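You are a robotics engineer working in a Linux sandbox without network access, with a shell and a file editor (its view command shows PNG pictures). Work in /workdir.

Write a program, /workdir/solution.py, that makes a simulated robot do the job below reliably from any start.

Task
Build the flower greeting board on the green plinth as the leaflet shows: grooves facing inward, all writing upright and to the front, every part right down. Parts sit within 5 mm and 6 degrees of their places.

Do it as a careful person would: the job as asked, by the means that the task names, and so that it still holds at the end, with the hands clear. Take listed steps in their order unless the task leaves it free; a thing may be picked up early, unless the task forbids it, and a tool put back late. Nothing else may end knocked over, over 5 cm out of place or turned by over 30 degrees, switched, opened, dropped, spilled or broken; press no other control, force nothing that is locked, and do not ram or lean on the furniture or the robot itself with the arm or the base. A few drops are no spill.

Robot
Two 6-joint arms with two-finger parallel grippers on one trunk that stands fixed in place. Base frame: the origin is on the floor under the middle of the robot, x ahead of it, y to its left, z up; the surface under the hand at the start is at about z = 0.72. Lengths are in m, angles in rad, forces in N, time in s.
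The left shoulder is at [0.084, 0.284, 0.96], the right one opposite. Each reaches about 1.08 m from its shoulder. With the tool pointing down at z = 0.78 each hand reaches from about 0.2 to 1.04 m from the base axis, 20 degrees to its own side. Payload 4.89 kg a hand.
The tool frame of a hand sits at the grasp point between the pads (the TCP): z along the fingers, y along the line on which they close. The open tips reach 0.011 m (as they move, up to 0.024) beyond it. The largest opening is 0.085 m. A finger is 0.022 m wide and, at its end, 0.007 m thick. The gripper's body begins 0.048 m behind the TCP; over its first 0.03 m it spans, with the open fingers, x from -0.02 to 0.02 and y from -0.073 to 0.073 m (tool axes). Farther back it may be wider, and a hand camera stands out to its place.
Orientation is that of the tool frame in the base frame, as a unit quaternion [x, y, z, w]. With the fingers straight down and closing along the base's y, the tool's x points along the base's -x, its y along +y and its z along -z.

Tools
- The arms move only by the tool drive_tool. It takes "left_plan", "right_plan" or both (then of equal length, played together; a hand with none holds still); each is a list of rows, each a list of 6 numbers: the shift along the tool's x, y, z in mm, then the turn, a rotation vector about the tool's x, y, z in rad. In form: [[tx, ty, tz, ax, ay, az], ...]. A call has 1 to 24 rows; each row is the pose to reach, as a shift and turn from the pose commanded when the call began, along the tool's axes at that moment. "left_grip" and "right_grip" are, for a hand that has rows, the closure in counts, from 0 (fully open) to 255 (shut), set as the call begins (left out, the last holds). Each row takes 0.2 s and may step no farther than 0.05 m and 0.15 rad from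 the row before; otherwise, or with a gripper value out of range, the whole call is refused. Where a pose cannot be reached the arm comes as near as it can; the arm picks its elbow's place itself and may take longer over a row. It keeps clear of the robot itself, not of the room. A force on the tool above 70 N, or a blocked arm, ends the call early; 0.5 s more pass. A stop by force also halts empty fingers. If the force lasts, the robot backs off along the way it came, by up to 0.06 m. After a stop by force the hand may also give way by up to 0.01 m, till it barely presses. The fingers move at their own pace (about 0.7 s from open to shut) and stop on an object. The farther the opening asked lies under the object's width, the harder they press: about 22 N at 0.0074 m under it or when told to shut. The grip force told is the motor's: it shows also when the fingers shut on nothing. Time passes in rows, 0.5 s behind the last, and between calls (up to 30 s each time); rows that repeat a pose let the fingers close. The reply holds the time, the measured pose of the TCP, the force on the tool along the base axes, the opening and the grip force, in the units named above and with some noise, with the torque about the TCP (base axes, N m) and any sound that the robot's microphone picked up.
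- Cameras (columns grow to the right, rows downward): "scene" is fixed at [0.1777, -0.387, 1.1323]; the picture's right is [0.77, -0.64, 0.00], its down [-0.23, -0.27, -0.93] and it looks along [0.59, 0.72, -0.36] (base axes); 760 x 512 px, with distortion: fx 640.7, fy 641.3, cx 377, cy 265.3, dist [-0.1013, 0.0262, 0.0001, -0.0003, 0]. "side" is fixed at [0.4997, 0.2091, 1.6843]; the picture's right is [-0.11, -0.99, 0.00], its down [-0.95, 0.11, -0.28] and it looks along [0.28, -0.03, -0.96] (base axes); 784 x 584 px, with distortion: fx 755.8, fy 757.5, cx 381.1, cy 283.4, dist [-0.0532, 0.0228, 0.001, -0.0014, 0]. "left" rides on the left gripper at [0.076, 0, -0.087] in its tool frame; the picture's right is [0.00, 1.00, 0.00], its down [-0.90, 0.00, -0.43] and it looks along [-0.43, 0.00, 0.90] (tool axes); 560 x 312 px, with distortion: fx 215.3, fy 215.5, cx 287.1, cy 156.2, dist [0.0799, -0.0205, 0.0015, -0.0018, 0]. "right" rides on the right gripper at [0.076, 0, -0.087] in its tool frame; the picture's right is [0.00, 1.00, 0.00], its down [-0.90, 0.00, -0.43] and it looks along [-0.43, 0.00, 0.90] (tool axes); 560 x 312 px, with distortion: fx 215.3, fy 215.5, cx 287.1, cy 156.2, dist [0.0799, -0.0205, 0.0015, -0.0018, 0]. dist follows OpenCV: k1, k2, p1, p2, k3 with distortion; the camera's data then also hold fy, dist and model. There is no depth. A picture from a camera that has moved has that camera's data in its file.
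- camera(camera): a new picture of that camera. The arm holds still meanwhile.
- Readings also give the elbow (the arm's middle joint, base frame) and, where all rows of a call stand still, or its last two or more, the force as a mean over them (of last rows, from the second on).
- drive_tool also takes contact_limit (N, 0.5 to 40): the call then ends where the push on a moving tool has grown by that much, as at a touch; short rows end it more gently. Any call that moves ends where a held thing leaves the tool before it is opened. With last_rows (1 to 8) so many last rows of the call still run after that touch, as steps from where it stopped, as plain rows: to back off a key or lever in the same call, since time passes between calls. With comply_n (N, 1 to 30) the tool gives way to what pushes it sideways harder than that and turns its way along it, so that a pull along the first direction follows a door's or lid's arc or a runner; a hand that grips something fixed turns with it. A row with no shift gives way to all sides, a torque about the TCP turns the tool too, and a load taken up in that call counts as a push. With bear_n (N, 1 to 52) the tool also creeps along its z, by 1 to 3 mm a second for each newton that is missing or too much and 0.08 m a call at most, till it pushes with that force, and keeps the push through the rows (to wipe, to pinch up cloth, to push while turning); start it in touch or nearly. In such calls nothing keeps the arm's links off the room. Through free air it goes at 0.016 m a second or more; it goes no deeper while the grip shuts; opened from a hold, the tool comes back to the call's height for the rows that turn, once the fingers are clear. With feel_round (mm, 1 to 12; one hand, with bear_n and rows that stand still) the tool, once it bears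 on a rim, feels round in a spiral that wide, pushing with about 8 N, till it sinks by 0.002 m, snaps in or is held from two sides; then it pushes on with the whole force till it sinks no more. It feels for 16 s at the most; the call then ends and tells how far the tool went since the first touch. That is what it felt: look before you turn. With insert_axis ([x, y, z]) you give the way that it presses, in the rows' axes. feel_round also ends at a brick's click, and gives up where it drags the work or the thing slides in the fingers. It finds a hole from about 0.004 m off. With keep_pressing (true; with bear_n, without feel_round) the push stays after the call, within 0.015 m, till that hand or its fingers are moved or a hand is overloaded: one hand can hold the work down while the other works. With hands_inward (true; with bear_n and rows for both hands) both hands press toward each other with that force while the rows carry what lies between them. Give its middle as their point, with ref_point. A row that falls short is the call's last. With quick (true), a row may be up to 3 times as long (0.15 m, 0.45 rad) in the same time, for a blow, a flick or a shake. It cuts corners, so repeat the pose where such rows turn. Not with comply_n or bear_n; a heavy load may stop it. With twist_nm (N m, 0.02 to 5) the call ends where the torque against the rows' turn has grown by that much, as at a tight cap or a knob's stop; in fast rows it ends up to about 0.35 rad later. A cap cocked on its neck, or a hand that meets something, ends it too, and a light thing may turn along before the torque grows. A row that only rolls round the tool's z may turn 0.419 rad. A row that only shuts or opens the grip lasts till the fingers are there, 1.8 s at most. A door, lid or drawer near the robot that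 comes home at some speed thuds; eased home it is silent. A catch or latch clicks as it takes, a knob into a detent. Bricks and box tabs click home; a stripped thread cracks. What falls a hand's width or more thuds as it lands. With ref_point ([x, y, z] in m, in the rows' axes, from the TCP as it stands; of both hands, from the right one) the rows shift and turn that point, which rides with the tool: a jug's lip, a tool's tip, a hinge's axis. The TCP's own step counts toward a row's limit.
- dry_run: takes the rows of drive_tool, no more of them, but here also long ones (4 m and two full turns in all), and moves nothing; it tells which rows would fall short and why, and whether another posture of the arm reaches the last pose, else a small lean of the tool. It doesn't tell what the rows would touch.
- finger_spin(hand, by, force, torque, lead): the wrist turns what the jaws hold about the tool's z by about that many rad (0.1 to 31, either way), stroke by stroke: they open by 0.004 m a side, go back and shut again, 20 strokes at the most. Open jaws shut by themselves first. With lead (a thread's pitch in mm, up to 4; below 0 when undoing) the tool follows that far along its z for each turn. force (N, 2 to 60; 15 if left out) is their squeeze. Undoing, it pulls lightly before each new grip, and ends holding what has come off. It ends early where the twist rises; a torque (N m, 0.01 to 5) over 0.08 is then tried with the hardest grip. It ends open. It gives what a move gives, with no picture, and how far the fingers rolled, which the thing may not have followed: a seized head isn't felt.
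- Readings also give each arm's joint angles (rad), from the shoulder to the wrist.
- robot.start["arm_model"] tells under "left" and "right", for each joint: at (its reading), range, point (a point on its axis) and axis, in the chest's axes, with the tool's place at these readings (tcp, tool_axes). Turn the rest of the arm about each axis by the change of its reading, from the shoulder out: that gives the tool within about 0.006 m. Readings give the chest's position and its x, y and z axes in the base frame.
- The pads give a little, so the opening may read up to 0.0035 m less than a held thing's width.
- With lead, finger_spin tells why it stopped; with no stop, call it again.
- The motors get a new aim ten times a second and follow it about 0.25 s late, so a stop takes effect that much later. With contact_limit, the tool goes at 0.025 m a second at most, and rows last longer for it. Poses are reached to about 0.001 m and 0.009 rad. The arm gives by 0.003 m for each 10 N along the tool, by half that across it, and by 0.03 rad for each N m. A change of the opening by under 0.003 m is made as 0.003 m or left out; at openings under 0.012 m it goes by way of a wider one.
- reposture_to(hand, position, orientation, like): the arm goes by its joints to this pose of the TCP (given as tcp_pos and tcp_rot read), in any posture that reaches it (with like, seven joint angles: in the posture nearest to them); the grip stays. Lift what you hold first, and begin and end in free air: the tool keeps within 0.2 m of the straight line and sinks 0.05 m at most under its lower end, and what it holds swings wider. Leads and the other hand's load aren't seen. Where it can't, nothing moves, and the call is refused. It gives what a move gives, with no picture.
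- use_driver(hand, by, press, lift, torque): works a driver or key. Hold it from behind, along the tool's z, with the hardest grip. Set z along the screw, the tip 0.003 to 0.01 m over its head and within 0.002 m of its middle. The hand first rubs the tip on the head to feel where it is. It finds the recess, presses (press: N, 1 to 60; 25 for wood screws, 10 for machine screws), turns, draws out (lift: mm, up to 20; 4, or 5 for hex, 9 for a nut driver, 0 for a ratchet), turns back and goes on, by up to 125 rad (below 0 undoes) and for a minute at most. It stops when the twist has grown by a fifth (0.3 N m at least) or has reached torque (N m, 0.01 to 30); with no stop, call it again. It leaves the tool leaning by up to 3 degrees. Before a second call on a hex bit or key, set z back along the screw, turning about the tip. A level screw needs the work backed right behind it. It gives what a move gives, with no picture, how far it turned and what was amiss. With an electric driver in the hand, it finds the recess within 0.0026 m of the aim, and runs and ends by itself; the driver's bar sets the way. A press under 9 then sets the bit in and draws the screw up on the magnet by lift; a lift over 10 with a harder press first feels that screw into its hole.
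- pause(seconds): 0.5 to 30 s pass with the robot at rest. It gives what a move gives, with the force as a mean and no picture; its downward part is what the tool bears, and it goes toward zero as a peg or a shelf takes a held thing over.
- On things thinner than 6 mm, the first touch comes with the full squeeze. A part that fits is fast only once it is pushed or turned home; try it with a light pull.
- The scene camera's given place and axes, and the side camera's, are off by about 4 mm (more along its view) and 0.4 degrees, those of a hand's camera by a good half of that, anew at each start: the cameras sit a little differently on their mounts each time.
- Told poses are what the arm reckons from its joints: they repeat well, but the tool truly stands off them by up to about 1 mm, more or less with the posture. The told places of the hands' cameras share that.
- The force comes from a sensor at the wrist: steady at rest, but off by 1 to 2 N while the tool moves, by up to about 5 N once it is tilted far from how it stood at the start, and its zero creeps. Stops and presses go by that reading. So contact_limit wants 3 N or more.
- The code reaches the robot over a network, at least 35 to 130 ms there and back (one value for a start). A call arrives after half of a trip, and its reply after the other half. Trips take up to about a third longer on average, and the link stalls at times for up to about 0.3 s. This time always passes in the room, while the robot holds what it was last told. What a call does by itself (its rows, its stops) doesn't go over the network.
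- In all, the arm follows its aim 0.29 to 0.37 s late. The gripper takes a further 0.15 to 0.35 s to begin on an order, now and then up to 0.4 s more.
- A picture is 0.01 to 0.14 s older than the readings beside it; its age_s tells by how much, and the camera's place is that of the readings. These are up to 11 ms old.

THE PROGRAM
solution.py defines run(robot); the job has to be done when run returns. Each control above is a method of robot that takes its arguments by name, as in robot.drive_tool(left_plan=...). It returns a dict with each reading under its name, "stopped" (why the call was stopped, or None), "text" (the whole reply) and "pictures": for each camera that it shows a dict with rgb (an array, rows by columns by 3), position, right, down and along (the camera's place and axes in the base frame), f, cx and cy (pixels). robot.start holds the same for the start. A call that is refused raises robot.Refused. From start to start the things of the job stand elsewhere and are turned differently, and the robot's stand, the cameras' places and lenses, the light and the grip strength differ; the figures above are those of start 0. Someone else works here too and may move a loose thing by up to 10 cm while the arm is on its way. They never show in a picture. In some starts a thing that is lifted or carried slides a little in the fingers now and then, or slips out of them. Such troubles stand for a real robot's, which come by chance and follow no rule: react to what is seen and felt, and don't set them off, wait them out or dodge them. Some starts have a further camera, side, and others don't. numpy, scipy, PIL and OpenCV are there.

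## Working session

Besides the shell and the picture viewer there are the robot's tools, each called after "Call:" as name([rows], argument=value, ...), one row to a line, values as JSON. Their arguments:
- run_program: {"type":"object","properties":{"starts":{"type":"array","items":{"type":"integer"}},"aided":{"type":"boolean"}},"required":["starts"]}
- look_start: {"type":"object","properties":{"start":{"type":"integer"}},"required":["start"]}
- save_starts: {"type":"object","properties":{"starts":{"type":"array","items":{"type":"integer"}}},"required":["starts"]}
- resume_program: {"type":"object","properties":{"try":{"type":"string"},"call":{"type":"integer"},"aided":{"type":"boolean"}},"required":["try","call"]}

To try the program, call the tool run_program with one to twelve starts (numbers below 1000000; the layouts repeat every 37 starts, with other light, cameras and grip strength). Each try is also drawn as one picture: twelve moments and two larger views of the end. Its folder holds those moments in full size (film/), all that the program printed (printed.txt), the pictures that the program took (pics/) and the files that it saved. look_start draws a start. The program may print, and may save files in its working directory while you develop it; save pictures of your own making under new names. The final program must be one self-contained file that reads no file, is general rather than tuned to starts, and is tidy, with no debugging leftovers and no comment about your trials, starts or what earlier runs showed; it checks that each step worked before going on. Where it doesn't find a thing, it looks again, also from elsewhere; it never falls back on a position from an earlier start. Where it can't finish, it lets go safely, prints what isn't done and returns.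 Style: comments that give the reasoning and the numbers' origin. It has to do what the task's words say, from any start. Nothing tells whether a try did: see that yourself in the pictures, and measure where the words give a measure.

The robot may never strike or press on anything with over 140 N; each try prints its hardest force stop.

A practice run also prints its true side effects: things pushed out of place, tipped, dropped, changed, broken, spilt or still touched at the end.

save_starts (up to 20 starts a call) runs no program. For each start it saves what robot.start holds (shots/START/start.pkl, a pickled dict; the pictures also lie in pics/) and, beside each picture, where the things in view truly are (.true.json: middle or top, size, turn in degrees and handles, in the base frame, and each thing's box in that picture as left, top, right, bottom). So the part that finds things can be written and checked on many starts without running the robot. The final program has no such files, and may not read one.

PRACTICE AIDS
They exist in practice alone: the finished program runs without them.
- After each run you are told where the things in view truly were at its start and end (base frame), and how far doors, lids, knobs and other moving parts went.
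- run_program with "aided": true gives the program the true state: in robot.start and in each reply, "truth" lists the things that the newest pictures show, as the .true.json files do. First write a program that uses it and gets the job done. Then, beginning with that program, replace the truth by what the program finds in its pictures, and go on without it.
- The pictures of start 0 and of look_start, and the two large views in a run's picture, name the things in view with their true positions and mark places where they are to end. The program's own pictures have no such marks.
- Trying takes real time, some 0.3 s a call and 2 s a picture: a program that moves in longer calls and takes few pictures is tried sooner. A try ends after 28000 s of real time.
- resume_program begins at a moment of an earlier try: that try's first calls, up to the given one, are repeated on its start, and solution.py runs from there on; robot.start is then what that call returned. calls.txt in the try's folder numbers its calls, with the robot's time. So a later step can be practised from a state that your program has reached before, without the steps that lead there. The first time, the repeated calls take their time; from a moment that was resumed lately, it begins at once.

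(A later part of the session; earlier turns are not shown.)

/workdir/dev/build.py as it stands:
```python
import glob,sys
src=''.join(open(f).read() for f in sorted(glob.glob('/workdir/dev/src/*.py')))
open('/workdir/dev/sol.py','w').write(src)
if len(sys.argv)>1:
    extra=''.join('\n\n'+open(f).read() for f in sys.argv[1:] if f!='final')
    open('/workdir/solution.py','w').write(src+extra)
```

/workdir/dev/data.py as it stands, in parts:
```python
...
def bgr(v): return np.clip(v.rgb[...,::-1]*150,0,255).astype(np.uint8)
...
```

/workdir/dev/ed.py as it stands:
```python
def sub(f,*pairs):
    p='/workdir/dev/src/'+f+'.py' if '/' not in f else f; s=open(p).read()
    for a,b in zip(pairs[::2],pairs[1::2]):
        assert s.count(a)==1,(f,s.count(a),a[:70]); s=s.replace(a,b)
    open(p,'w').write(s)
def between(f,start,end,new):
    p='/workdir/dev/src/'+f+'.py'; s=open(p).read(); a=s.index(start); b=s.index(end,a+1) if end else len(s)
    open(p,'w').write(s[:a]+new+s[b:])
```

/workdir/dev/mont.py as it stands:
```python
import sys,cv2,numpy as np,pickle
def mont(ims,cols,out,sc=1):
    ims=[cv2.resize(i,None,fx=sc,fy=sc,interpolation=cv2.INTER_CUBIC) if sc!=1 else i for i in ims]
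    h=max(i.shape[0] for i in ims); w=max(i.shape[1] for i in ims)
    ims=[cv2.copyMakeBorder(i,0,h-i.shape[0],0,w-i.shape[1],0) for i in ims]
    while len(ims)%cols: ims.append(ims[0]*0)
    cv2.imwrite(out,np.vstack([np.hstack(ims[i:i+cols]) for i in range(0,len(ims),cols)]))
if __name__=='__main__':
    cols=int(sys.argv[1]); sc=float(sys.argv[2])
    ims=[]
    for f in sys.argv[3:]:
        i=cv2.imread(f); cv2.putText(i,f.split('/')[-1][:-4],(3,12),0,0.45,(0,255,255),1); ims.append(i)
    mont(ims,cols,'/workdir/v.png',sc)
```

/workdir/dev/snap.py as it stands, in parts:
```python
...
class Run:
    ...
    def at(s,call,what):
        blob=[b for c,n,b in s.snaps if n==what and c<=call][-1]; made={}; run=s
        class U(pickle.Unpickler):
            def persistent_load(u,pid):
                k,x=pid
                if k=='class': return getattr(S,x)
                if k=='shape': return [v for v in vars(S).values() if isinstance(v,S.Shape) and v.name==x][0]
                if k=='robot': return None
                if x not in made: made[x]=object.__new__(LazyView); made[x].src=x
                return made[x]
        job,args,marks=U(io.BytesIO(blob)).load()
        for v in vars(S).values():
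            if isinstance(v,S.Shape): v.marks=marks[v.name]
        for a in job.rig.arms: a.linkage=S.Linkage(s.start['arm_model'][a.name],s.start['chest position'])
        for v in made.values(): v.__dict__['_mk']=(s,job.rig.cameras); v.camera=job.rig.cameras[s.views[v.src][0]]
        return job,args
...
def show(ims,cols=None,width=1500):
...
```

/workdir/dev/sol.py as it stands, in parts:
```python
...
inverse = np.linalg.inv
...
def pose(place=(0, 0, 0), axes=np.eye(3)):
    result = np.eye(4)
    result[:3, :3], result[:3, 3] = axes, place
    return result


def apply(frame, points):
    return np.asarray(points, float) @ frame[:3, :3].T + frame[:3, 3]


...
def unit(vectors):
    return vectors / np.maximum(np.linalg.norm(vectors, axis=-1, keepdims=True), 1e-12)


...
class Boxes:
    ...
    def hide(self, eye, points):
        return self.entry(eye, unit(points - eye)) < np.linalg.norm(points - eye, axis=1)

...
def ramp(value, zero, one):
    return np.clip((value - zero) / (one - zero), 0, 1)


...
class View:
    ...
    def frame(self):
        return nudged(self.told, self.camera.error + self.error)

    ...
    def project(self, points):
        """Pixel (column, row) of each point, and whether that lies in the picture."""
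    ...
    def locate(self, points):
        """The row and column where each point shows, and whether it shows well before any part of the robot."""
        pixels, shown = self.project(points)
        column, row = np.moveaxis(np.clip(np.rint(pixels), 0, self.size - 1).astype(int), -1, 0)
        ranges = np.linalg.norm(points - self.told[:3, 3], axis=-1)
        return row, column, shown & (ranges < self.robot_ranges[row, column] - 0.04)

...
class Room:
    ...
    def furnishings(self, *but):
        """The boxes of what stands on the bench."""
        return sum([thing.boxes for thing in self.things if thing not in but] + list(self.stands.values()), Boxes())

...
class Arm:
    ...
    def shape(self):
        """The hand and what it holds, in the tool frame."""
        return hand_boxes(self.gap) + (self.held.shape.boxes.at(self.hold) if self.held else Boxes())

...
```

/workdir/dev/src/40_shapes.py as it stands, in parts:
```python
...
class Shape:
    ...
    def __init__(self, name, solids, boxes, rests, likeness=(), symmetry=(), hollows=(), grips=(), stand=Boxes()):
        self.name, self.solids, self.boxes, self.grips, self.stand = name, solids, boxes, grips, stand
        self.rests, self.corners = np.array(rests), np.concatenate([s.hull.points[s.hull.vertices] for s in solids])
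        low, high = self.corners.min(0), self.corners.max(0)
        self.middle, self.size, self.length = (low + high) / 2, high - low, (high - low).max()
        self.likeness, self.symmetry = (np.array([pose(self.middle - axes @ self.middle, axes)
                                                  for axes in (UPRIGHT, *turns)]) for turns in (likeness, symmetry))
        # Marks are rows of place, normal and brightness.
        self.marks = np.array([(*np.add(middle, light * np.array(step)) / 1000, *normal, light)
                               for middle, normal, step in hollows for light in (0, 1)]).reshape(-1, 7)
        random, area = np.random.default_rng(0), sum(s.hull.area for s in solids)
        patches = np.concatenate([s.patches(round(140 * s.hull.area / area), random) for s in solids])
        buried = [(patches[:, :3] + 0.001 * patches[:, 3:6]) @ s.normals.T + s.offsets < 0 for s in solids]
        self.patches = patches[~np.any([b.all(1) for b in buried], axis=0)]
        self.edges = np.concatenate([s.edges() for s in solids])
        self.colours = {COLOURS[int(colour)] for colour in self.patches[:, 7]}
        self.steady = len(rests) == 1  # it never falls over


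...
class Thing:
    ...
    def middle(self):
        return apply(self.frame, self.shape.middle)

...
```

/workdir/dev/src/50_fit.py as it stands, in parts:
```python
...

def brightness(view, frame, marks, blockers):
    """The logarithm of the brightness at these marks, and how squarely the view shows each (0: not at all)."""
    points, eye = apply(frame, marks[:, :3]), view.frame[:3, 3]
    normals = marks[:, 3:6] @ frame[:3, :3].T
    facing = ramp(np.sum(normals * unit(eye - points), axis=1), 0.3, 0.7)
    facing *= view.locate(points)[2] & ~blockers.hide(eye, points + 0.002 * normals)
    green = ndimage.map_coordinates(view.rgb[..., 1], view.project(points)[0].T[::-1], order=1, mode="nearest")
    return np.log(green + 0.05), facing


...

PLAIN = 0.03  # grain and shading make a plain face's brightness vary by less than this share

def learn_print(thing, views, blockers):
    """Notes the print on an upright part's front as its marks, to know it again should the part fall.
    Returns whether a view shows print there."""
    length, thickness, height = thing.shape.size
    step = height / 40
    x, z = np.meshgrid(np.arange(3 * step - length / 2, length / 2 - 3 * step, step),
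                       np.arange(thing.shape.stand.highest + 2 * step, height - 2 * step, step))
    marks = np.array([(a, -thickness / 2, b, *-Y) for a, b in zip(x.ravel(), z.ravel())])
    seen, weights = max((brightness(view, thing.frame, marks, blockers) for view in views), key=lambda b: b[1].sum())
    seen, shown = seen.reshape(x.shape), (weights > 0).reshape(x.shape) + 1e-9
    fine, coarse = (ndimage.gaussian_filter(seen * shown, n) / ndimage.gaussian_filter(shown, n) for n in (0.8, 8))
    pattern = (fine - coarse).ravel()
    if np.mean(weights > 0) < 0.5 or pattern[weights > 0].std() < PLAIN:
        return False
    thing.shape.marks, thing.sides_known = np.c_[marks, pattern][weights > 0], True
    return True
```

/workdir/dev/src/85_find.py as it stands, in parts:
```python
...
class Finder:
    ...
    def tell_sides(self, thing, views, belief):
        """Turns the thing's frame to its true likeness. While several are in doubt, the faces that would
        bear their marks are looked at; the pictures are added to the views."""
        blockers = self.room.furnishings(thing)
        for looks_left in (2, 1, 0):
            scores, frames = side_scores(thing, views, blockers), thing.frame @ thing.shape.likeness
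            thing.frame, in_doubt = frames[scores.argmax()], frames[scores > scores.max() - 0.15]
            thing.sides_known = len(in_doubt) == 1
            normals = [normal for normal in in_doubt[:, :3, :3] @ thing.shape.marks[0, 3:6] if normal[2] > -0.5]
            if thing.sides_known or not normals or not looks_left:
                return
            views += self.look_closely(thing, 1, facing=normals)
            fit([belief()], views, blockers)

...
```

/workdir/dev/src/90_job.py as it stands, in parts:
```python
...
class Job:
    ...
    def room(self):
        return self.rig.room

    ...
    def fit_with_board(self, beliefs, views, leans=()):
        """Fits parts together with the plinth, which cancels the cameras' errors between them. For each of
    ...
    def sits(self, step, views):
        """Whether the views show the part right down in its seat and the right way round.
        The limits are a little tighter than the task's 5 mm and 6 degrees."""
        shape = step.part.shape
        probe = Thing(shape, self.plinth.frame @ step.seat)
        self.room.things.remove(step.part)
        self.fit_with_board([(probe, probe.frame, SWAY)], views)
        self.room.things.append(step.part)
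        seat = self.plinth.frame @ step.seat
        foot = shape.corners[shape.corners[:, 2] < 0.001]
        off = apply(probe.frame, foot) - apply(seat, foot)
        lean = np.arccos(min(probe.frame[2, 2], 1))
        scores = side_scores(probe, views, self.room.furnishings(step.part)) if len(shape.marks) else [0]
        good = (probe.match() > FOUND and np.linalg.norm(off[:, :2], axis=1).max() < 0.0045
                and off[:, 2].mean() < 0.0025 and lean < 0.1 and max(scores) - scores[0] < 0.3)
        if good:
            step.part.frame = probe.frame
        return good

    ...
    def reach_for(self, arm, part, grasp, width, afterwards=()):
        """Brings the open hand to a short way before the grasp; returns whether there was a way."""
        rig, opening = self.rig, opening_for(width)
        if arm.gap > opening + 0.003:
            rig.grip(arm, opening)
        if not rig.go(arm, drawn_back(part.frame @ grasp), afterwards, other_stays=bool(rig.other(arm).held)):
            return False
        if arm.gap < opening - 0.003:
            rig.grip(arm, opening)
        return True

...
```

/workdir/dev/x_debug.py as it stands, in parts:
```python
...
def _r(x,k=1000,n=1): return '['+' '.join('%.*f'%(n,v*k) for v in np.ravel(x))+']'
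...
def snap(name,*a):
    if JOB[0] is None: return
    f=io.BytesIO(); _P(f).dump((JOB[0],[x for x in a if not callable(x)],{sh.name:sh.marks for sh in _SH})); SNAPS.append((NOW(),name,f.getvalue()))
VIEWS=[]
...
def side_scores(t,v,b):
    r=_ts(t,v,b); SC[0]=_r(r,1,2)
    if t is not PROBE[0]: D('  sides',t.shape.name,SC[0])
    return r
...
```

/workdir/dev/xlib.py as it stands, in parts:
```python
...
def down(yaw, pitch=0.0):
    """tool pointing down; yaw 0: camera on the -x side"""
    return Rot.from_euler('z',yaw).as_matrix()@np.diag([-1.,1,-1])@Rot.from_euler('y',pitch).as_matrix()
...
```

```bash
cd /workdir/dev; cat data.py | head -60; cat > t_print.py <<'EOF'
"""t_print.py RUN what call : the learnt print and the views rectified on the face"""
import sys
from snap import *
R=Run(sys.argv[1]); ims=[]
def rect(v,fr,shape,m=0.03,k=2500):
    L,T,H=shape.size
    x,z=np.meshgrid(np.arange(-L/2-m,L/2+m,1/k),np.arange(H+0.01,-0.01,-1/k))
    P=S.apply(fr,np.c_[x.ravel(),0*x.ravel()-T/2,z.ravel()]); px=v.project(P)[0].astype(np.float32)
    return cv2.remap(bgr(v),px[:,0].reshape(x.shape),px[:,1].reshape(x.shape),cv2.INTER_LINEAR)
for a in sys.argv[2:]:
    what,call=a.split(':'); job,args=R.at(int(call),what)
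    th=args[0] if what!='sits' else args[0].part; views=args[1]
    if what=='sits': th.frame=job.plinth.frame@args[0].seat
    m=th.shape.marks
    if not ims:
        im=np.zeros((215,630),np.uint8)
        for p in m: cv2.circle(im,(int((p[0]+th.shape.size[0]/2+.03)*2500),int((th.shape.size[2]+.01-p[2])*2500)),3,int(np.clip(128+p[6]*150,0,255)),-1)
        ims.append(cv2.cvtColor(im,cv2.COLOR_GRAY2BGR))
    for v in views:
        v.rgb
        for lk in th.shape.likeness[:2]:
            fr=th.frame@lk
            if -fr[:3,1]@S.unit(v.frame[:3,3]-th.middle)>.2: ims.append(rect(v,fr,th.shape))
show(ims,width=1300)
EOF
python t_print.py 017_start20 tell_sides:215 tell_sides:241 sits:320
```

```text
import sys,pickle,glob,json; sys.path.insert(0,'/workdir/dev')
import numpy as np, cv2
import sol as S
from mont import mont
from scipy.spatial.transform import Rotation as Rot
def toolof(read,h): return S.pose(read[h+'_tcp_pos'],Rot.from_quat(read[h+'_tcp_rot']).as_matrix())
def mkview(cams,name,pic,read):
    b=S.Boxes()
    for h in S.HANDS:
        g=read[h+'_finger_gap']
        b+=(S.finger_boxes(g) if h==name else S.hand_boxes(g)).grown(0.002).at(toolof(read,h))
    if name not in cams: cams[name]=S.Camera(name)
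    return S.View(cams[name],pic,b)
def load(run,n=40):
    L=pickle.load(open(f'/workdir/runs/{run}/log.pkl','rb'))[:n]; cams={}
    for l in L:
        n,p=list(l['pictures'].items())[0]; l['view']=mkview(cams,n,p,l['read'])
    return L,cams
def start(s,cams=None,side=False):
    st=pickle.load(open(f'/workdir/shots/{s}/start.pkl','rb')); cams={} if cams is None else cams
    return st,[mkview(cams,n,p,st) for n,p in st['pictures'].items() if side or n!='side']
PAL=np.array([(120,140,0),(0,200,60),(0,215,255),(0,0,255),(255,60,0),(255,255,255),(110,110,110),(30,60,90),(255,0,255),(0,90,140),(0,70,70)],float)
def bgr(v): return np.clip(v.rgb[...,::-1]*150,0,255).astype(np.uint8)
def classim(v):
    c=v.colours/255.; c[...,8:]*=0.9; im=(PAL[c.argmax(-1)]*c.max(-1)[...,None]).astype(np.uint8); m=v.robot_ranges<8; im[m]//=3; im[m,0]+=40; return im
SH={'plinth':S.PLINTH,'red lett':S.RED_PANEL,'blue lett':S.BLUE_PANEL,'post':S.POST,'crown':S.CROWN,'posy':S.POSY,'card':S.CARD}
def trueframe(t,shape):
    R=S.turn(S.Z,np.radians(t['yaw'])); return S.pose(np.array(t['centre'])-R@shape.middle,R)
def truths(lists):
    out=[]
    for tr in lists:
        for t in tr:
            for k,sh in SH.items():
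                if k in t['name'] and not any(o[0] is sh and np.linalg.norm(np.array(o[1]['centre'])-t['centre'])<0.003 for o in out): out.append((sh,t))
    return out
def draw(v,things,im=None,sc=1,col=None):
    im=cv2.resize(bgr(v),None,fx=sc,fy=sc,interpolation=cv2.INTER_CUBIC) if im is None else im
    for t in things:
        o=S.Outline(t,v,sum((u.boxes for u in things if u is not t),S.Boxes()),3); m,s=o.misses(0.9)
        for p,q in zip(o.pixels,s): cv2.circle(im,tuple(int(x) for x in ((p+.5)*sc-.5)*16),12,col or((0,255,0) if q>0.15 else (0,0,255)),-1,16,4)
    return im
def err(thing,t):
    d=(thing.middle-t['centre'])*1000; R=thing.frame[:3,:3]; yaw=(np.degrees(np.arctan2(R[1,0],R[0,0]))-t['yaw']+45)%90-45
    return np.round(np.r_[d,yaw,np.degrees(np.arccos(min(1,R[2,2])))],1)
def load0(run):
    L=pickle.load(open(f'/workdir/runs/{run}/log.pkl','rb')); cams={'left':S.Camera('left')}; cams['left'].error=pickle.load(open('/workdir/dev/cal0.pkl','rb')); cams['left'].information*=30
    for l in L:
        n,p=list(l['pictures'].items())[0]
        r=l.get('read') or dict(left_tcp_pos=l['cmd'][0],left_tcp_rot=Rot.from_matrix(l['cmd'][1]).as_quat(),left_finger_gap=.085,right_tcp_pos=[0,-1,2],right_tcp_rot=[0,1,0,0],right_finger_gap=.085)
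        l['view']=mkview(cams,n,p,r)
    return L,cams
def rectv(v,F,xs,ys,z=0):
    X,Y=np.meshgrid(xs,ys); P=S.apply(F,np.stack([X,Y,0*X+z],-1)); uv,ok=v.project(P); uv=uv.astype(np.float32)
    return cv2.remap(bgr(v),uv[...,0],uv[...,1],cv2.INTER_CUBIC)
def wire(v,boxes,im,sc,col=(0,255,255)):
    import itertools
    for f,h in zip(boxes.frames,boxes.halves):
        for ax in range(3):
            for a,b in itertools.product((-1,1),repeat=2):
                p=np.zeros((12,3)); p[:,ax]=np.linspace(-1,1,12); p[:,(ax+1)%3]=a; p[:,(ax+2)%3]=b
```

View /workdir/v.png

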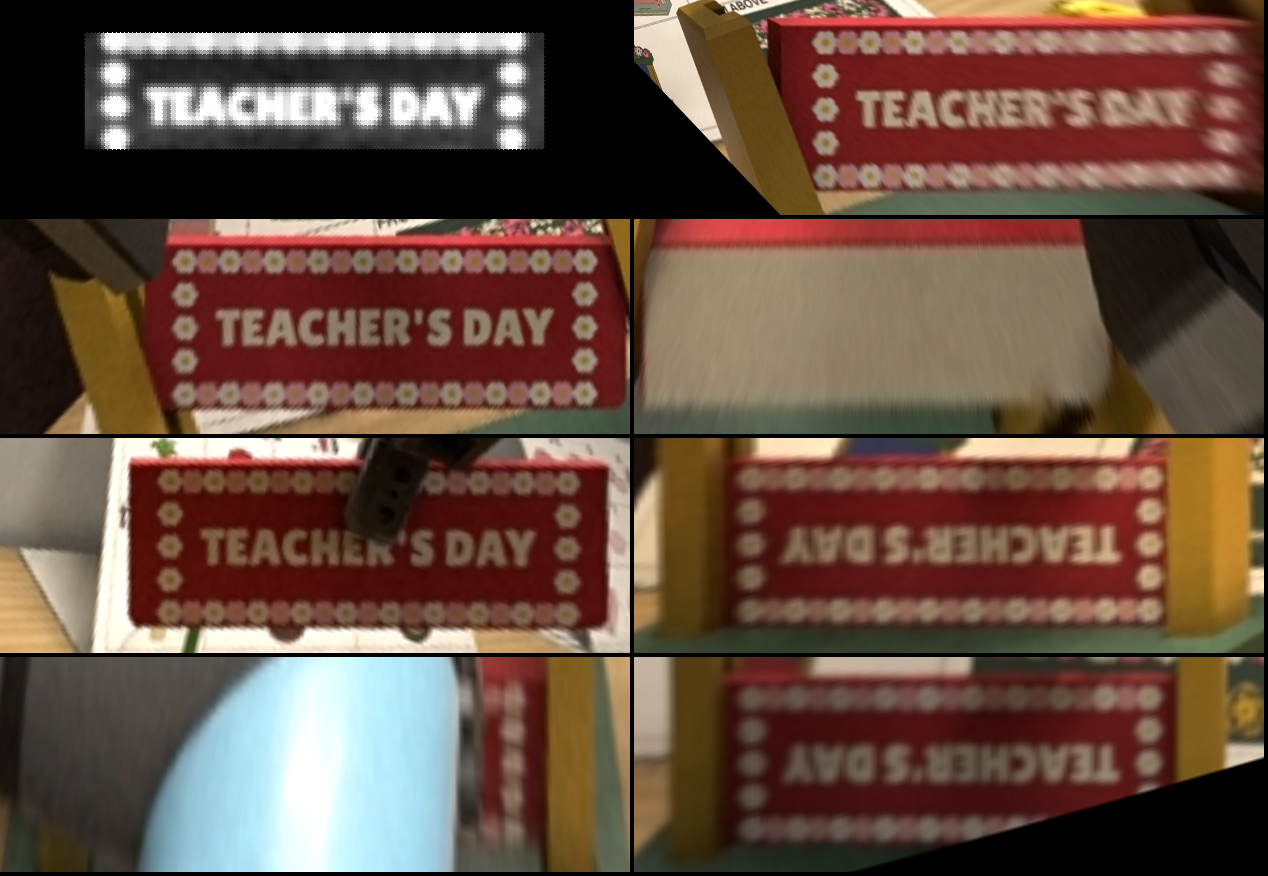

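```bash
cd /workdir/dev; cat src/10_base.py | sed -n 1,178p; sed -n 55,121p src/30_view.py
```

```text
"""Builds the flower greeting board in the leaflet's order: posts, red panel, blue panel, crown,
posies, name card.

Each part goes through the same loop: find it by colour, measure it by fitting its outline, plan a
grasp that suits both the picking and the placing, carry it, let the other hand's camera check how it
lies in the fingers, lower it by feel, and look that it sits. A part that has fallen is searched for in
any pose and, where one grasp cannot right it, passed from hand to hand.

Lengths are in m and angles in rad. A pose is a 4 x 4 matrix in the base frame.
"""
import contextlib
import functools
import itertools

import cv2
import numpy as np
from scipy import ndimage
from scipy.linalg import block_diag
from scipy.sparse.csgraph import dijkstra
from scipy.spatial import ConvexHull
from scipy.spatial.transform import Rotation

X, Y, Z = np.eye(3)
BENCH_Z = 0.72
HANDS = ("left", "right")
inverse = np.linalg.inv


class Trouble(Exception):
    """A step did not go as planned; the job looks again and retries."""


class PlinthMoved(Trouble):
    """The plinth has to be found anew."""


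SETBACKS = (Trouble, ValueError)  # a picture that shows nothing of use can leave a fit without a solution


# ---------------------------------------------------------------------------------------- geometry

def turn(axis, angle):
    return Rotation.from_rotvec(np.asarray(axis, float) * angle).as_matrix()


def pose(place=(0, 0, 0), axes=np.eye(3)):
    result = np.eye(4)
    result[:3, :3], result[:3, 3] = axes, place
    return result


def apply(frame, points):
    return np.asarray(points, float) @ frame[:3, :3].T + frame[:3, 3]


def shifted(frame, by):
    return pose(frame[:3, 3] + by, frame[:3, :3])


def nudged(frame, step):
    """The frame shifted by step[:3] and turned by step[3:], both in its own axes."""
    return frame @ pose(step[:3], Rotation.from_rotvec(step[3:]).as_matrix())


def difference(first, second):
    """The step with which nudged() takes the first frame to the second."""
    relative = inverse(first) @ second
    return np.r_[relative[:3, 3], Rotation.from_matrix(relative[:3, :3]).as_rotvec()]


def apart(first, second):
    """Distance and angle between two frames."""
    step = difference(first, second)
    return np.linalg.norm(step[:3]), np.linalg.norm(step[3:])


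def between(first, second, shares):
    """Frames at these shares of the straight way from one frame to another."""
    step, shares = difference(first, second), np.asarray(shares, float)[:, None]
    frames = np.tile(np.eye(4), (len(shares), 1, 1))
    frames[:, :3, :3] = Rotation.from_rotvec(shares * step[3:]).as_matrix()
    frames[:, :3, 3] = shares * step[:3]
    return first @ frames


def unit(vectors):
    return vectors / np.maximum(np.linalg.norm(vectors, axis=-1, keepdims=True), 1e-12)


def wrap(angle):
    return (angle + np.pi) % (2 * np.pi) - np.pi


class Boxes:
    """A set of oriented boxes: their frames and half sizes."""

    def __init__(self, frames=(), halves=()):
        self.frames = np.array(frames, float).reshape(-1, 4, 4)
        self.halves = np.array(halves, float).reshape(-1, 3)

    @classmethod
    def spanning(cls, *corner_pairs):
        """Boxes along the axes, each given by two opposite corners in mm."""
        pairs = np.array(corner_pairs, float) / 1000
        return cls([pose((a + b) / 2) for a, b in pairs], [abs(b - a) / 2 for a, b in pairs])

    def __add__(self, other):
        return Boxes(np.r_[self.frames, other.frames], np.r_[self.halves, other.halves])

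    def at(self, frame):
        return Boxes(frame @ self.frames, self.halves)

    def grown(self, by):
        return Boxes(self.frames, self.halves + by)

    @property
    def highest(self):
        return (self.frames[:, 2, 3] + np.sum(abs(self.frames[:, 2, :3]) * self.halves, axis=1)).max(initial=0)

    def near(self, points, radius):
        """Those boxes that may come within the radius of the points."""
        low, high = points.reshape(-1, 3).min(0, initial=9) - radius, points.reshape(-1, 3).max(0, initial=-9) + radius
        middles, spans = self.frames[:, :3, 3], np.einsum("bij,bj->bi", abs(self.frames[:, :3, :3]), self.halves)
        close = np.all((middles + spans > low) & (middles - spans < high), axis=1)
        return Boxes(self.frames[close], self.halves[close])

    def local(self, points):
        """Points (..., 3) in each box's own axes: (..., box, 3)."""
        axes = self.frames[:, :3, :3]
        return np.tensordot(points, axes, (-1, 1)) - np.einsum("bi,bij->bj", self.frames[:, :3, 3], axes)

    def distance(self, points):
        """Each point's distance to the nearest box, below 0 inside."""
        over = np.abs(self.local(points)) - self.halves
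        each = np.linalg.norm(np.maximum(over, 0), axis=-1) + np.minimum(over.max(-1), 0)
        return each.min(-1, initial=1.0)

    def entry(self, eye, ways):
        """How far each unit way leads from the eye till it meets a box (slab test); 9 m if it meets none."""
        ranges = np.full(len(ways), 9.0)
        for frame, half in zip(self.frames, self.halves):
            offset = frame[:3, 3] - eye
            along = ways @ offset
            near = np.flatnonzero(offset @ offset - np.maximum(along, 0) ** 2 < half @ half)
            start, way = -offset @ frame[:3, :3], ways[near] @ frame[:3, :3] + 1e-12
            first, second = (-half - start) / way, (half - start) / way
            enter, leave = np.minimum(first, second).max(1), np.maximum(first, second).min(1)
            ranges[near] = np.where((enter < leave) & (leave > 0), np.minimum(ranges[near], enter), ranges[near])
        return ranges

    def hide(self, eye, points):
        return self.entry(eye, unit(points - eye)) < np.linalg.norm(points - eye, axis=1)

    def gaps(self, frames, others):
        """For each frame: how far these boxes, carried by it, stay from the others.

        The widest gap along the 15 separating axes of a pair, which never overstates the distance.
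        Pairs that are far apart anyway are left out, so gaps are told up to 0.03 m only.
        """
        if len(frames) > 100:  # in portions, to spare memory
            return np.concatenate([self.gaps(half, others) for half in np.array_split(frames, 2)])
        result = np.full(len(frames), 0.03)
        mine = frames[:, None] @ self.frames
        others = others.near(mine[..., :3, 3], np.linalg.norm(self.halves, axis=1).max() + 0.03)
        over = np.maximum(np.abs(others.local(mine[..., :3, 3])) - others.halves, 0)
        near = np.linalg.norm(over, axis=-1) - np.linalg.norm(self.halves, axis=1)[:, None] < 0.03
        n, i, j = np.nonzero(near)
        a, b = mine[n, i], others.frames[j]
        axes_a, axes_b = a[:, :3, :3].swapaxes(1, 2), b[:, :3, :3].swapaxes(1, 2)
        crossed = np.cross(axes_a[:, :, None], axes_b[:, None]).reshape(-1, 9, 3)
        axes = np.concatenate([axes_a, axes_b, unit(crossed)], axis=1)
        gap = (np.abs(axes @ (a[:, :3, 3:] - b[:, :3, 3:]))
               - np.abs(axes @ a[:, :3, :3]) @ self.halves[i][..., None]
               - np.abs(axes @ b[:, :3, :3]) @ others.halves[j][..., None])[..., 0]
        gap[:, 6:][np.linalg.norm(crossed, axis=-1) < 1e-6] = -1
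        np.minimum.at(result, n, gap.max(1))
        return result

        self.error, self.rays = np.zeros(6), None
        # The robot's data: 4 mm and 0.4 degrees, more along the view; a hand's a good half of that.
        spread = np.array([0.004, 0.004, 0.008, 0.007, 0.007, 0.007]) * (0.6 if name in HANDS else 1)
        self.information = np.diag(spread ** -2)

    def balanced(self, rgb):
        """The picture scaled so that the bench has WOOD_TINT, judged from the best sight of it so far."""
        red, green, blue = np.moveaxis(rgb + 1, -1, 0)
        wood = (abs(red / green - 1.25) < 0.13) & (abs(blue / green - 0.74) < 0.12) & (green > 70)
        if wood.sum() > max(self.wood_pixels, 2000):
            self.wood_pixels, self.gain = wood.sum(), WOOD_TINT / np.median(rgb[wood], axis=0)
        return (rgb * self.gain).astype(np.float32)


class View:
    """One picture, with its colours sorted and the robot's own place in it worked out."""

    NUMBERS = itertools.count()

    def __init__(self, camera, picture, robot_boxes):
        self.camera, self.error, self.name = camera, np.zeros(6), (camera.name, next(self.NUMBERS))
        axes = np.array([picture["right"], picture["down"], picture["along"]], float).T
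        self.told = pose(picture["position"], Rotation.from_matrix(axes).as_matrix())
        self.focal = np.array([picture["f"], picture.get("fy", picture["f"])])
        self.centre = np.array([picture["cx"], picture["cy"]])
        self.lens = np.array(picture.get("dist", np.zeros(5)), float)
        self.rgb = camera.balanced(picture["rgb"].astype(np.float32))
        self.size = np.array(self.rgb.shape[1::-1])
        self.colours = colour_classes(self.rgb)
        if camera.rays is None:
            grid = np.stack(np.meshgrid(*[np.arange(0.5, n, 2) for n in self.size]), -1)
            flat = cv2.undistortPoints(((grid - self.centre) / self.focal).reshape(-1, 1, 2), np.eye(3), self.lens)
            camera.rays = unit(np.dstack([flat.reshape(grid.shape), np.ones(grid.shape[:2])]))
        self.robot_ranges = self.ranges(robot_boxes)

    @property
    def frame(self):
        return nudged(self.told, self.camera.error + self.error)

    def layer(self, colour):
        """How surely each pixel has the named colour, 0 to 1."""
        return self.colours[..., COLOURS.index(colour)] / np.float32(255)

    def project(self, points):
        """Pixel (column, row) of each point, and whether that lies in the picture."""
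        local = apply(inverse(self.frame), points)
        flat = local[..., :2] / np.maximum(local[..., 2:], 0.005)
        # Far outside the picture the lens polynomial folds back, so it is held at the corners' radius.
        square = np.minimum((flat ** 2).sum(-1, keepdims=True), ((0.55 * self.size / self.focal) ** 2).sum())
        k1, k2, p1, p2, k3 = self.lens
        slant = np.array([p2, p1])
        swell = 1 + square * (k1 + square * (k2 + square * k3)) + 2 * np.clip(flat, -2, 2) @ slant[:, None]
        pixels = (flat * swell + square * slant) * self.focal + self.centre
        return pixels, (local[..., 2] > 0.02) & np.all((pixels >= 0) & (pixels <= self.size - 1), -1)

    def locate(self, points):
        """The row and column where each point shows, and whether it shows well before any part of the robot."""
        pixels, shown = self.project(points)
        column, row = np.moveaxis(np.clip(np.rint(pixels), 0, self.size - 1).astype(int), -1, 0)
        ranges = np.linalg.norm(points - self.told[:3, 3], axis=-1)
        return row, column, shown & (ranges < self.robot_ranges[row, column] - 0.04)

    def ranges(self, boxes):
        """For each pixel: how far off the boxes are there, worked out at every second pixel."""
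        frame, rays = self.frame, self.camera.rays
        ranges = boxes.entry(frame[:3, 3], rays.reshape(-1, 3) @ frame[:3, :3].T).astype(np.float32)
        return cv2.resize(ranges.reshape(rays.shape[:2]), tuple(self.size), interpolation=cv2.INTER_NEAREST)
```

```bash
cd /workdir/dev; cat > /tmp/e1.py <<'EOF'
from ed import *
between('src/50_fit.py','def brightness(','PLAIN = 0.03','''def brightness(view, points):
    """As a logarithm, so that a pattern has the same depth in light and in shade."""
    column, row = np.moveaxis(view.project(points)[0], -1, 0)
    return np.log(ndimage.map_coordinates(view.rgb[..., 1], [row, column], order=1, mode="nearest") + 0.05)


def squareness(view, frame, marks, blockers):
    """How squarely the view shows each of these marks, 0 for not at all."""
    points, normals, eye = apply(frame, marks[:, :3]), marks[:, 3:6] @ frame[:3, :3].T, view.frame[:3, 3]
    facing = ramp(np.sum(normals * unit(eye - points), axis=1), 0.3, 0.7)
    return facing * (view.locate(points)[2] & ~blockers.hide(eye, points + 0.002 * normals))


def side_scores(thing, views, blockers):
    """How well the views bear out the marks of each of the thing's likenesses, and the frames at which they do.
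    Marks that are seen count by their correlation with the picture, less 0.3: so a hidden face wins if the
    others are seen to be plain."""
    marks, slides, frames = thing.shape.marks, thing.shape.slides, thing.frame @ thing.shape.likeness
    scores = np.tile(-3 * np.linalg.norm(slides, axis=1), (len(frames), 1))  # a slide has to earn its keep
    for (frame, score), view in itertools.product(zip(frames, scores), views):
        weights = squareness(view, frame, marks, blockers)
        if np.count_nonzero(weights) > 0.25 * len(marks):
            shown, shares = marks[weights > 0], weights[weights > 0] / weights.sum()
            seen, expected = brightness(view, apply(frame, shown[:, :3] + slides[:, None])), shown[:, 6]
            seen, expected = seen - seen @ shares[:, None], expected - expected @ shares
            spreads = np.sqrt((expected ** 2 @ shares) * (seen ** 2 @ shares + PLAIN ** 2) + 1e-12)
            score += weights.mean() * (seen * expected @ shares / spreads - 0.3)
    return scores.max(1), frames @ [pose(slide) for slide in slides[scores.argmax(1)]]


''')
between('src/50_fit.py','    length, thickness, height = thing.shape.size\n    step = height / 40','    return True','''    shape, step = thing.shape, thing.shape.size[2] / 40
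    # The grid is laid about the middle, clear of the block, so that it falls on itself when turned.
    across, up = (shape.size[0] / 2 - 3 * step) // step, (shape.middle[2] - shape.stand.highest - step) // step
    x, z = np.meshgrid(step * np.arange(-across, across + 1), step * np.arange(-up, up + 1) + shape.middle[2])
    marks = np.array([(a, -shape.size[1] / 2, b, *-Y) for a, b in zip(x.ravel(), z.ravel())])
    view = max(views, key=lambda view: squareness(view, thing.frame, marks, blockers).sum())
    shown = squareness(view, thing.frame, marks, blockers).reshape(x.shape) > 0
    seen = brightness(view, apply(thing.frame, marks[:, :3])).reshape(x.shape)
    fine, coarse = (ndimage.gaussian_filter(seen * shown, n) / (ndimage.gaussian_filter(1.0 * shown, n) + 1e-9)
                    for n in (0.7, COARSE))
    pattern = fine - coarse
    if shown.mean() < 0.5 or pattern[shown].std() < PLAIN:
        return False
    # Borders and centred lines look much the same upside down. What differs then is made to count more.
    pattern += AMP * (pattern - pattern[::-1, ::-1]) * shown[::-1, ::-1]
    shape.marks, thing.sides_known = np.c_[marks, pattern.ravel()][shown.ravel()], True
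    # Letters match only where they fall on each other, so they also tell a shift that the outline does not.
    shape.slides = step * np.array([(a, 0, b) for a in range(-20, 21) for b in range(-2, 3)])
''')
sub('src/50_fit.py','PLAIN = 0.03 ','COARSE, AMP = 3, 1\nPLAIN = 0.03 ')
sub('src/40_shapes.py','''        random, area = np.random''','''        self.slides = np.zeros((1, 3))  # the shifts at which they are looked for
        random, area = np.random''')
sub('src/85_find.py','scores, frames = side_scores(thing, views, blockers), thing.frame @ thing.shape.likeness','scores, frames = side_scores(thing, views, blockers)')
sub('src/90_job.py','side_scores(probe, views, self.room.furnishings(step.part)) if','side_scores(probe, views, self.room.furnishings(step.part))[0] if')
sub('x_debug.py','SC[0]=_r(r,1,2)','SC[0]=_r(r[0],1,2)+_r((inverse(t.frame@t.shape.likeness[r[0].argmax()])@r[1][r[0].argmax()])[[0,2],3],1000,0)')
sub('x_debug.py','{sh.name:sh.marks for sh in _SH}','{sh.name:(sh.marks,sh.slides) for sh in _SH}')
sub('snap.py','v.marks=marks[v.name]','v.marks,v.slides=marks[v.name] if isinstance(marks[v.name],tuple) else (marks[v.name],v.slides)')
EOF
cat ed.py; PYTHONPATH=. python /tmp/e1.py; python build.py; tail -32 src/50_fit.py
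cat > t_sides.py <<'EOF'
"""t_sides.py RUNS : re-learn prints and redo the side tests"""
import sys,time
from snap import *
import os
if 'P' in os.environ: S.COARSE,S.AMP=eval(os.environ['P'])
for name in sys.argv[1:]:
    R=Run(name); learnt={}
    for c,w,_ in R.snaps:
        if w not in('pick','sits','tell_sides'): continue
        job,args=R.at(c,w); part=args[0] if w=='tell_sides' else args[0].part; sh=part.shape; views=args[1]
        if sh not in(S.RED_PANEL,S.BLUE_PANEL,S.CARD): continue
        for v in views: v.rgb
        bl=job.room.furnishings(part)
        if w=='pick':
            if sh not in learnt: ok=S.learn_print(part,views,bl); learnt[sh]=sh.marks,sh.slides; assert ok
            continue
        sh.marks,sh.slides=learnt[sh]
        if w=='sits':
            part.frame=job.plinth.frame@args[0].seat; job.fit_with_board([(part,part.frame,S.SWAY)],views)
        t=time.time(); sc,fr=S.side_scores(part,views,bl)
        print(name[4:],c,w[:4],sh.name[:4],sc,(S.inverse(part.frame@sh.likeness[sc.argmax()])@fr[sc.argmax()])[[0,2],3]*1000,'%.1fs'%(time.time()-t))
EOF
python t_sides.py 017_start20 017_start9 017_start3 016_start35
```

```text
def sub(f,*pairs):
    p='/workdir/dev/src/'+f+'.py' if '/' not in f else f; s=open(p).read()
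    for a,b in zip(pairs[::2],pairs[1::2]):
        assert s.count(a)==1,(f,s.count(a),a[:70]); s=s.replace(a,b)
    open(p,'w').write(s)
def between(f,start,end,new):
    p='/workdir/dev/src/'+f+'.py'; s=open(p).read(); a=s.index(start); b=s.index(end,a+1) if end else len(s)
    open(p,'w').write(s[:a]+new+s[b:])

def side_scores(thing, views, blockers):
    """How well the views bear out the marks of each of the thing's likenesses. Marks that are seen count by
    their correlation with the picture, less 0.3: so a hidden face wins if the others are seen to be plain."""
    marks, scores = thing.shape.marks, np.zeros(len(thing.shape.likeness))
    for (i, likeness), view in itertools.product(enumerate(thing.shape.likeness), views):
        seen, weights = brightness(view, thing.frame @ likeness, marks, blockers)
        if np.count_nonzero(weights) > 0.25 * len(marks):
            (expected, shared), (_, found) = np.cov(marks[:, 6], seen, aweights=weights)
            scores[i] += weights.mean() * (shared / np.sqrt(expected * (found + PLAIN ** 2) + 1e-12) - 0.3)
    return scores


PLAIN = 0.03  # grain and shading make a plain face's brightness vary by less than this share


def learn_print(thing, views, blockers):
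    """Notes the print on an upright part's front as its marks, to know it again should the part fall.
    Returns whether a view shows print there."""
    length, thickness, height = thing.shape.size
    step = height / 40
    x, z = np.meshgrid(np.arange(3 * step - length / 2, length / 2 - 3 * step, step),
                       np.arange(thing.shape.stand.highest + 2 * step, height - 2 * step, step))
    marks = np.array([(a, -thickness / 2, b, *-Y) for a, b in zip(x.ravel(), z.ravel())])
    seen, weights = max((brightness(view, thing.frame, marks, blockers) for view in views), key=lambda b: b[1].sum())
    seen, shown = seen.reshape(x.shape), (weights > 0).reshape(x.shape) + 1e-9
    fine, coarse = (ndimage.gaussian_filter(seen * shown, n) / ndimage.gaussian_filter(shown, n) for n in (0.8, 8))
    pattern = (fine - coarse).ravel()
    if np.mean(weights > 0) < 0.5 or pattern[weights > 0].std() < PLAIN:
        return False
    thing.shape.marks, thing.sides_known = np.c_[marks, pattern][weights > 0], True
    return TrueTraceback (most recent call last):
  File "/tmp/e1.py", line 2, in <module>
    between('src/50_fit.py','def brightness(','PLAIN = 0.03','''def brightness(view, points):
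    ~~~~~~~^^^^^^^^^^^^^^^^^^^^^^^^^^^^^^^^^^^^^^^^^^^^^^^^^^^^^^^^^^^^^^^^^^^^^^^^^^^^^^^^^^
        """As a logarithm, so that a pattern has the same depth in light and in shade."""
        ^^^^^^^^^^^^^^^^^^^^^^^^^^^^^^^^^^^^^^^^^^^^^^^^^^^^^^^^^^^^^^^^^^^^^^^^^^^^^^^^^
    ...<27 lines>...
    
    
    ''')
    ^^^^
  File "/workdir/dev/ed.py", line 7, in between
    p='/workdir/dev/src/'+f+'.py'; s=open(p).read(); a=s.index(start); b=s.index(end,a+1) if end else len(s)
                                     ~~~~^^^
FileNotFoundError: [Errno 2] No such file or directory: '/workdir/dev/src/src/50_fit.py.py'
Traceback (most recent call last):
  File "/workdir/dev/t_sides.py", line 15, in <module>
    if sh not in learnt: ok=S.learn_print(part,views,bl); learnt[sh]=sh.marks,sh.slides; assert ok
                                                                              ^^^^^^^^^
AttributeError: 'Shape' object has no attribute 'slides'. Did you mean: 'solids'?
```

```bash
cd /workdir/dev; sed -i "s#'src/\([0-9a-z_]*\).py'#'\1'#; s#sub('x_debug.py'#sub('./x_debug.py'#; s#sub('snap.py'#sub('./snap.py'#" /tmp/e1.py; PYTHONPATH=. python /tmp/e1.py; python build.py; python t_sides.py 017_start20 017_start9 017_start3 016_start35
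```

```text
start20 187 tell red  [-0.   -0.01 -0.   -0.01] [0. 0.] 0.1s
start20 215 tell red  [ 0.28 -0.   -0.   -0.  ] [28.05 -1.65] 0.4s
start20 235 tell red  [-0.   -0.18 -0.   -0.19] [0. 0.] 0.3s
start20 241 tell red  [ 0.29 -0.    0.03 -0.  ] [21.45 -1.65] 0.2s
start20 320 sits red  [ 0.11 -0.    0.46 -0.  ] [1.65 0.  ] 0.6s
start20 364 sits blue [ 0.64 -0.   -0.13 -0.  ] [ 0. -0.] 0.7s
start20 526 tell name [ 0.08 -0.   -0.15 -0.  ] [-2.  0.] 0.1s
start20 550 sits name [ 0.53 -0.   -0.42 -0.  ] [-0.  0.] 0.2s
start20 557 sits name [ 0.23 -0.   -0.6  -0.  ] [0. 0.] 0.3s
start20 557 sits name [ 0.23 -0.   -0.6  -0.  ] [0. 0.] 0.3s
start20 557 sits name [ 0.23 -0.   -0.6  -0.  ] [0. 0.] 0.3s
start20 557 sits name [ 0.23 -0.   -0.6  -0.  ] [0. 0.] 0.3s
start9 232 tell red  [ 0.02 -0.09 -0.01 -0.11] [-0.  0.] 0.6s
start9 265 sits red  [ 0.2  -0.    0.06 -0.  ] [1.65 0.  ] 0.4s
start9 306 sits blue [ 0.53 -0.   -0.09 -0.  ] [0. 0.] 0.5s
start9 490 tell name [-0.14  0.33 -0.17 -0.23] [1. 1.] 0.3s
start9 515 sits name [ 0.38 -0.   -0.61 -0.  ] [1. 0.] 0.3s
start9 521 sits name [ 0.17 -0.   -0.41 -0.  ] [ 1. -0.] 0.4s
start9 521 sits name [ 0.17 -0.   -0.41 -0.  ] [ 1. -0.] 0.4s
start9 521 sits name [ 0.17 -0.   -0.41 -0.  ] [ 1. -0.] 0.4s
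start9 521 sits name [ 0.17 -0.   -0.41 -0.  ] [ 1. -0.] 0.4s
start3 171 tell red  [ 0.17 -0.    1.04 -0.  ] [ 0.   -1.65] 0.6s
start3 211 sits red  [ 0.42 -0.    0.06 -0.  ] [ 0.   -1.65] 0.4s
start3 255 sits blue [ 0.51 -0.   -0.16 -0.  ] [-1.65  1.65] 0.5s
start3 713 tell name [-0.47 -0.    0.18 -0.  ] [-0.  1.] 0.3s
start3 731 tell name [ 0.37 -0.   -0.36 -0.  ] [ 0. -0.] 0.2s
start3 748 tell name [-0.29 -0.    0.36 -0.  ] [0. 1.] 0.1s
start3 764 tell name [ 0.36 -0.   -0.49 -0.  ] [0. 1.] 0.3s
start3 856 sits name [ 0.31 -0.   -0.34 -0.  ] [0. 1.] 0.3s
start3 862 sits name [ 0.14 -0.   -0.38 -0.  ] [0. 0.] 0.3s
start3 862 sits name [ 0.14 -0.   -0.38 -0.  ] [0. 0.] 0.3s
start3 862 sits name [ 0.14 -0.   -0.38 -0.  ] [0. 0.] 0.3s
start3 862 sits name [ 0.14 -0.   -0.38 -0.  ] [0. 0.] 0.3s
start35 201 sits red  [-0.   -0.39 -0.   -0.4 ] [-0. -0.] 0.4s
start35 250 sits blue [-0.   -0.44 -0.   -0.44] [-0.  0.] 0.4s
start35 391 tell name [ 0.02  0.09 -0.28 -0.21] [ 1. -0.] 0.2s
start35 527 sits name [-0. -0. -0. -0.] [-0.  0.] 0.0s
start35 535 sits name [ 0.01 -0.   -0.45 -0.  ] [2. 2.] 0.2s
start35 535 sits name [ 0.01 -0.   -0.45 -0.  ] [2. 2.] 0.2s
start35 535 sits name [ 0.01 -0.   -0.45 -0.  ] [2. 2.] 0.2s
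start35 535 sits name [ 0.01 -0.   -0.45 -0.  ] [2. 2.] 0.2s
start35 535 sits name [ 0.01 -0.   -0.45 -0.  ] [2. 2.] 0.2s
start35 535 sits name [ 0.01 -0.   -0.45 -0.  ] [2. 2.] 0.2s
start35 535 sits name [ 0.01 -0.   -0.45 -0.  ] [2. 2.] 0.2s
start35 535 sits name [ 0.01 -0.   -0.45 -0.  ] [2. 2.] 0.2s
```

```bash
cd /workdir/dev; for P in "8,1" "5,0.6" "8,0.5"; do echo P=$P; P=$P python t_sides.py 017_start20 017_start9 016_start35 | awk '{k=$1 $2; if(k!=p)print; p=k}' | cut -c6-70 | paste - - ; done; python t_print.py 016_start35 tell_sides:391 sits:535
```

```text
P=8,1
20 187 tell red  [-0.   -0.01 -0.   -0.01] [0. 0.] 0.1s	20 215 tell red  [ 0.43 -0.    0.17 -0.  ] [28.05 -1.65] 0.3s
20 235 tell red  [-0.   -0.2  -0.   -0.15] [0. 0.] 0.3s	20 241 tell red  [ 0.42 -0.    0.18 -0.  ] [21.45 -1.65] 0.2s
20 320 sits red  [ 0.51 -0.    0.84 -0.  ] [1.65 0.  ] 0.6s	20 364 sits blue [ 0.87 -0.   -0.03 -0.  ] [ 0. -0.] 0.7s
20 526 tell name [ 0.06 -0.   -0.18 -0.  ] [-2.  0.] 0.1s	20 550 sits name [ 0.99 -0.   -0.56 -0.  ] [-0.  0.] 0.2s
20 557 sits name [ 0.81 -0.   -0.82 -0.  ] [ 0. -1.] 0.3s	9 232 tell red  [ 0.03 -0.07  0.01 -0.11] [-0.  0.] 0.4s
9 265 sits red  [ 0.33 -0.    0.21 -0.  ] [1.65 0.  ] 0.4s	9 306 sits blue [ 0.65 -0.   -0.01 -0.  ] [0. 0.] 0.5s
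9 490 tell name [-0.03  0.38 -0.11 -0.27] [1. 1.] 0.3s	9 515 sits name [ 0.87 -0.   -0.73 -0.  ] [1. 0.] 0.3s
9 521 sits name [ 0.52 -0.   -0.54 -0.  ] [ 1. -0.] 0.4s	35 201 sits red  [-0.   -0.33 -0.   -0.4 ] [-0. -0.] 0.3s
35 250 sits blue [-0.   -0.43 -0.   -0.41] [-0.  0.] 0.5s	35 391 tell name [ 0.27  0.24 -0.42 -0.31] [ 0. -1.] 0.2s
35 527 sits name [-0. -0. -0. -0.] [-0.  0.] 0.0s	35 535 sits name [ 0.43 -0.   -0.75 -0.  ] [0. 2.] 0.2s
P=5,0.6
20 187 tell red  [-0.   -0.01 -0.   -0.01] [0. 0.] 0.1s	20 215 tell red  [ 0.44 -0.    0.15 -0.  ] [28.05 -1.65] 0.3s
20 235 tell red  [-0.   -0.19 -0.   -0.16] [0. 0.] 0.3s	20 241 tell red  [ 0.44 -0.    0.17 -0.  ] [21.45 -1.65] 0.2s
20 320 sits red  [ 0.5  -0.    0.84 -0.  ] [1.65 0.  ] 0.5s	20 364 sits blue [ 0.87 -0.   -0.11 -0.  ] [ 0. -0.] 0.5s
20 526 tell name [ 0.09 -0.   -0.13 -0.  ] [-2.  0.] 0.1s	20 550 sits name [ 0.83 -0.   -0.4  -0.  ] [-0.  0.] 0.2s
20 557 sits name [ 0.54 -0.   -0.64 -0.  ] [0. 0.] 0.3s	9 232 tell red  [ 0.04 -0.08  0.01 -0.1 ] [-0.  0.] 0.6s
9 265 sits red  [ 0.33 -0.    0.21 -0.  ] [1.65 0.  ] 0.4s	9 306 sits blue [ 0.7  -0.   -0.03 -0.  ] [0. 0.] 0.6s
9 490 tell name [-0.11  0.4  -0.17 -0.26] [1. 1.] 0.3s	9 515 sits name [ 0.66 -0.   -0.59 -0.  ] [1. 0.] 0.3s
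9 521 sits name [ 0.34 -0.   -0.42 -0.  ] [ 1. -0.] 0.4s	35 201 sits red  [-0.   -0.35 -0.   -0.37] [-0. -0.] 0.3s
35 250 sits blue [-0.   -0.42 -0.   -0.4 ] [-0.  0.] 0.5s	35 391 tell name [ 0.15  0.18 -0.33 -0.23] [ 1. -0.] 0.2s
35 527 sits name [-0. -0. -0. -0.] [-0.  0.] 0.0s	35 535 sits name [ 0.22 -0.   -0.56 -0.  ] [1. 2.] 0.2s
P=8,0.5
20 187 tell red  [-0.   -0.01 -0.   -0.01] [0. 0.] 0.1s	20 215 tell red  [ 0.49 -0.    0.22 -0.  ] [28.05 -1.65] 0.6s
20 235 tell red  [-0.   -0.19 -0.   -0.14] [0. 0.] 0.4s	20 241 tell red  [ 0.48 -0.    0.24 -0.  ] [21.45 -1.65] 0.3s
20 320 sits red  [ 0.68 -0.    0.98 -0.  ] [1.65 0.  ] 0.5s	20 364 sits blue [ 0.99 -0.   -0.06 -0.  ] [ 0. -0.] 0.6s
20 526 tell name [ 0.08 -0.   -0.16 -0.  ] [-2.  0.] 0.1s	20 550 sits name [ 1.02 -0.   -0.49 -0.  ] [-0.  0.] 0.2s
20 557 sits name [ 0.8  -0.   -0.78 -0.  ] [ 0. -1.] 0.3s	9 232 tell red  [ 0.04 -0.07  0.02 -0.1 ] [-0.  0.] 0.3s
9 265 sits red  [ 0.37 -0.    0.27 -0.  ] [-0.  0.] 0.3s	9 306 sits blue [ 0.76 -0.    0.03 -0.  ] [0. 0.] 0.4s
9 490 tell name [-0.05  0.42 -0.11 -0.24] [1. 1.] 0.2s	9 515 sits name [ 0.9  -0.   -0.66 -0.  ] [1. 0.] 0.3s
9 521 sits name [ 0.52 -0.   -0.5  -0.  ] [ 1. -0.] 0.4s	35 201 sits red  [-0.   -0.33 -0.   -0.38] [-0. -0.] 0.3s
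35 250 sits blue [-0.   -0.42 -0.   -0.39] [-0.  0.] 0.5s	35 391 tell name [ 0.26  0.24 -0.4  -0.29] [ 0. -1.] 0.2s
35 527 sits name [-0. -0. -0. -0.] [-0.  0.] 0.0s	35 535 sits name [ 0.42 -0.   -0.7  -0.  ] [0. 2.] 0.2s
```

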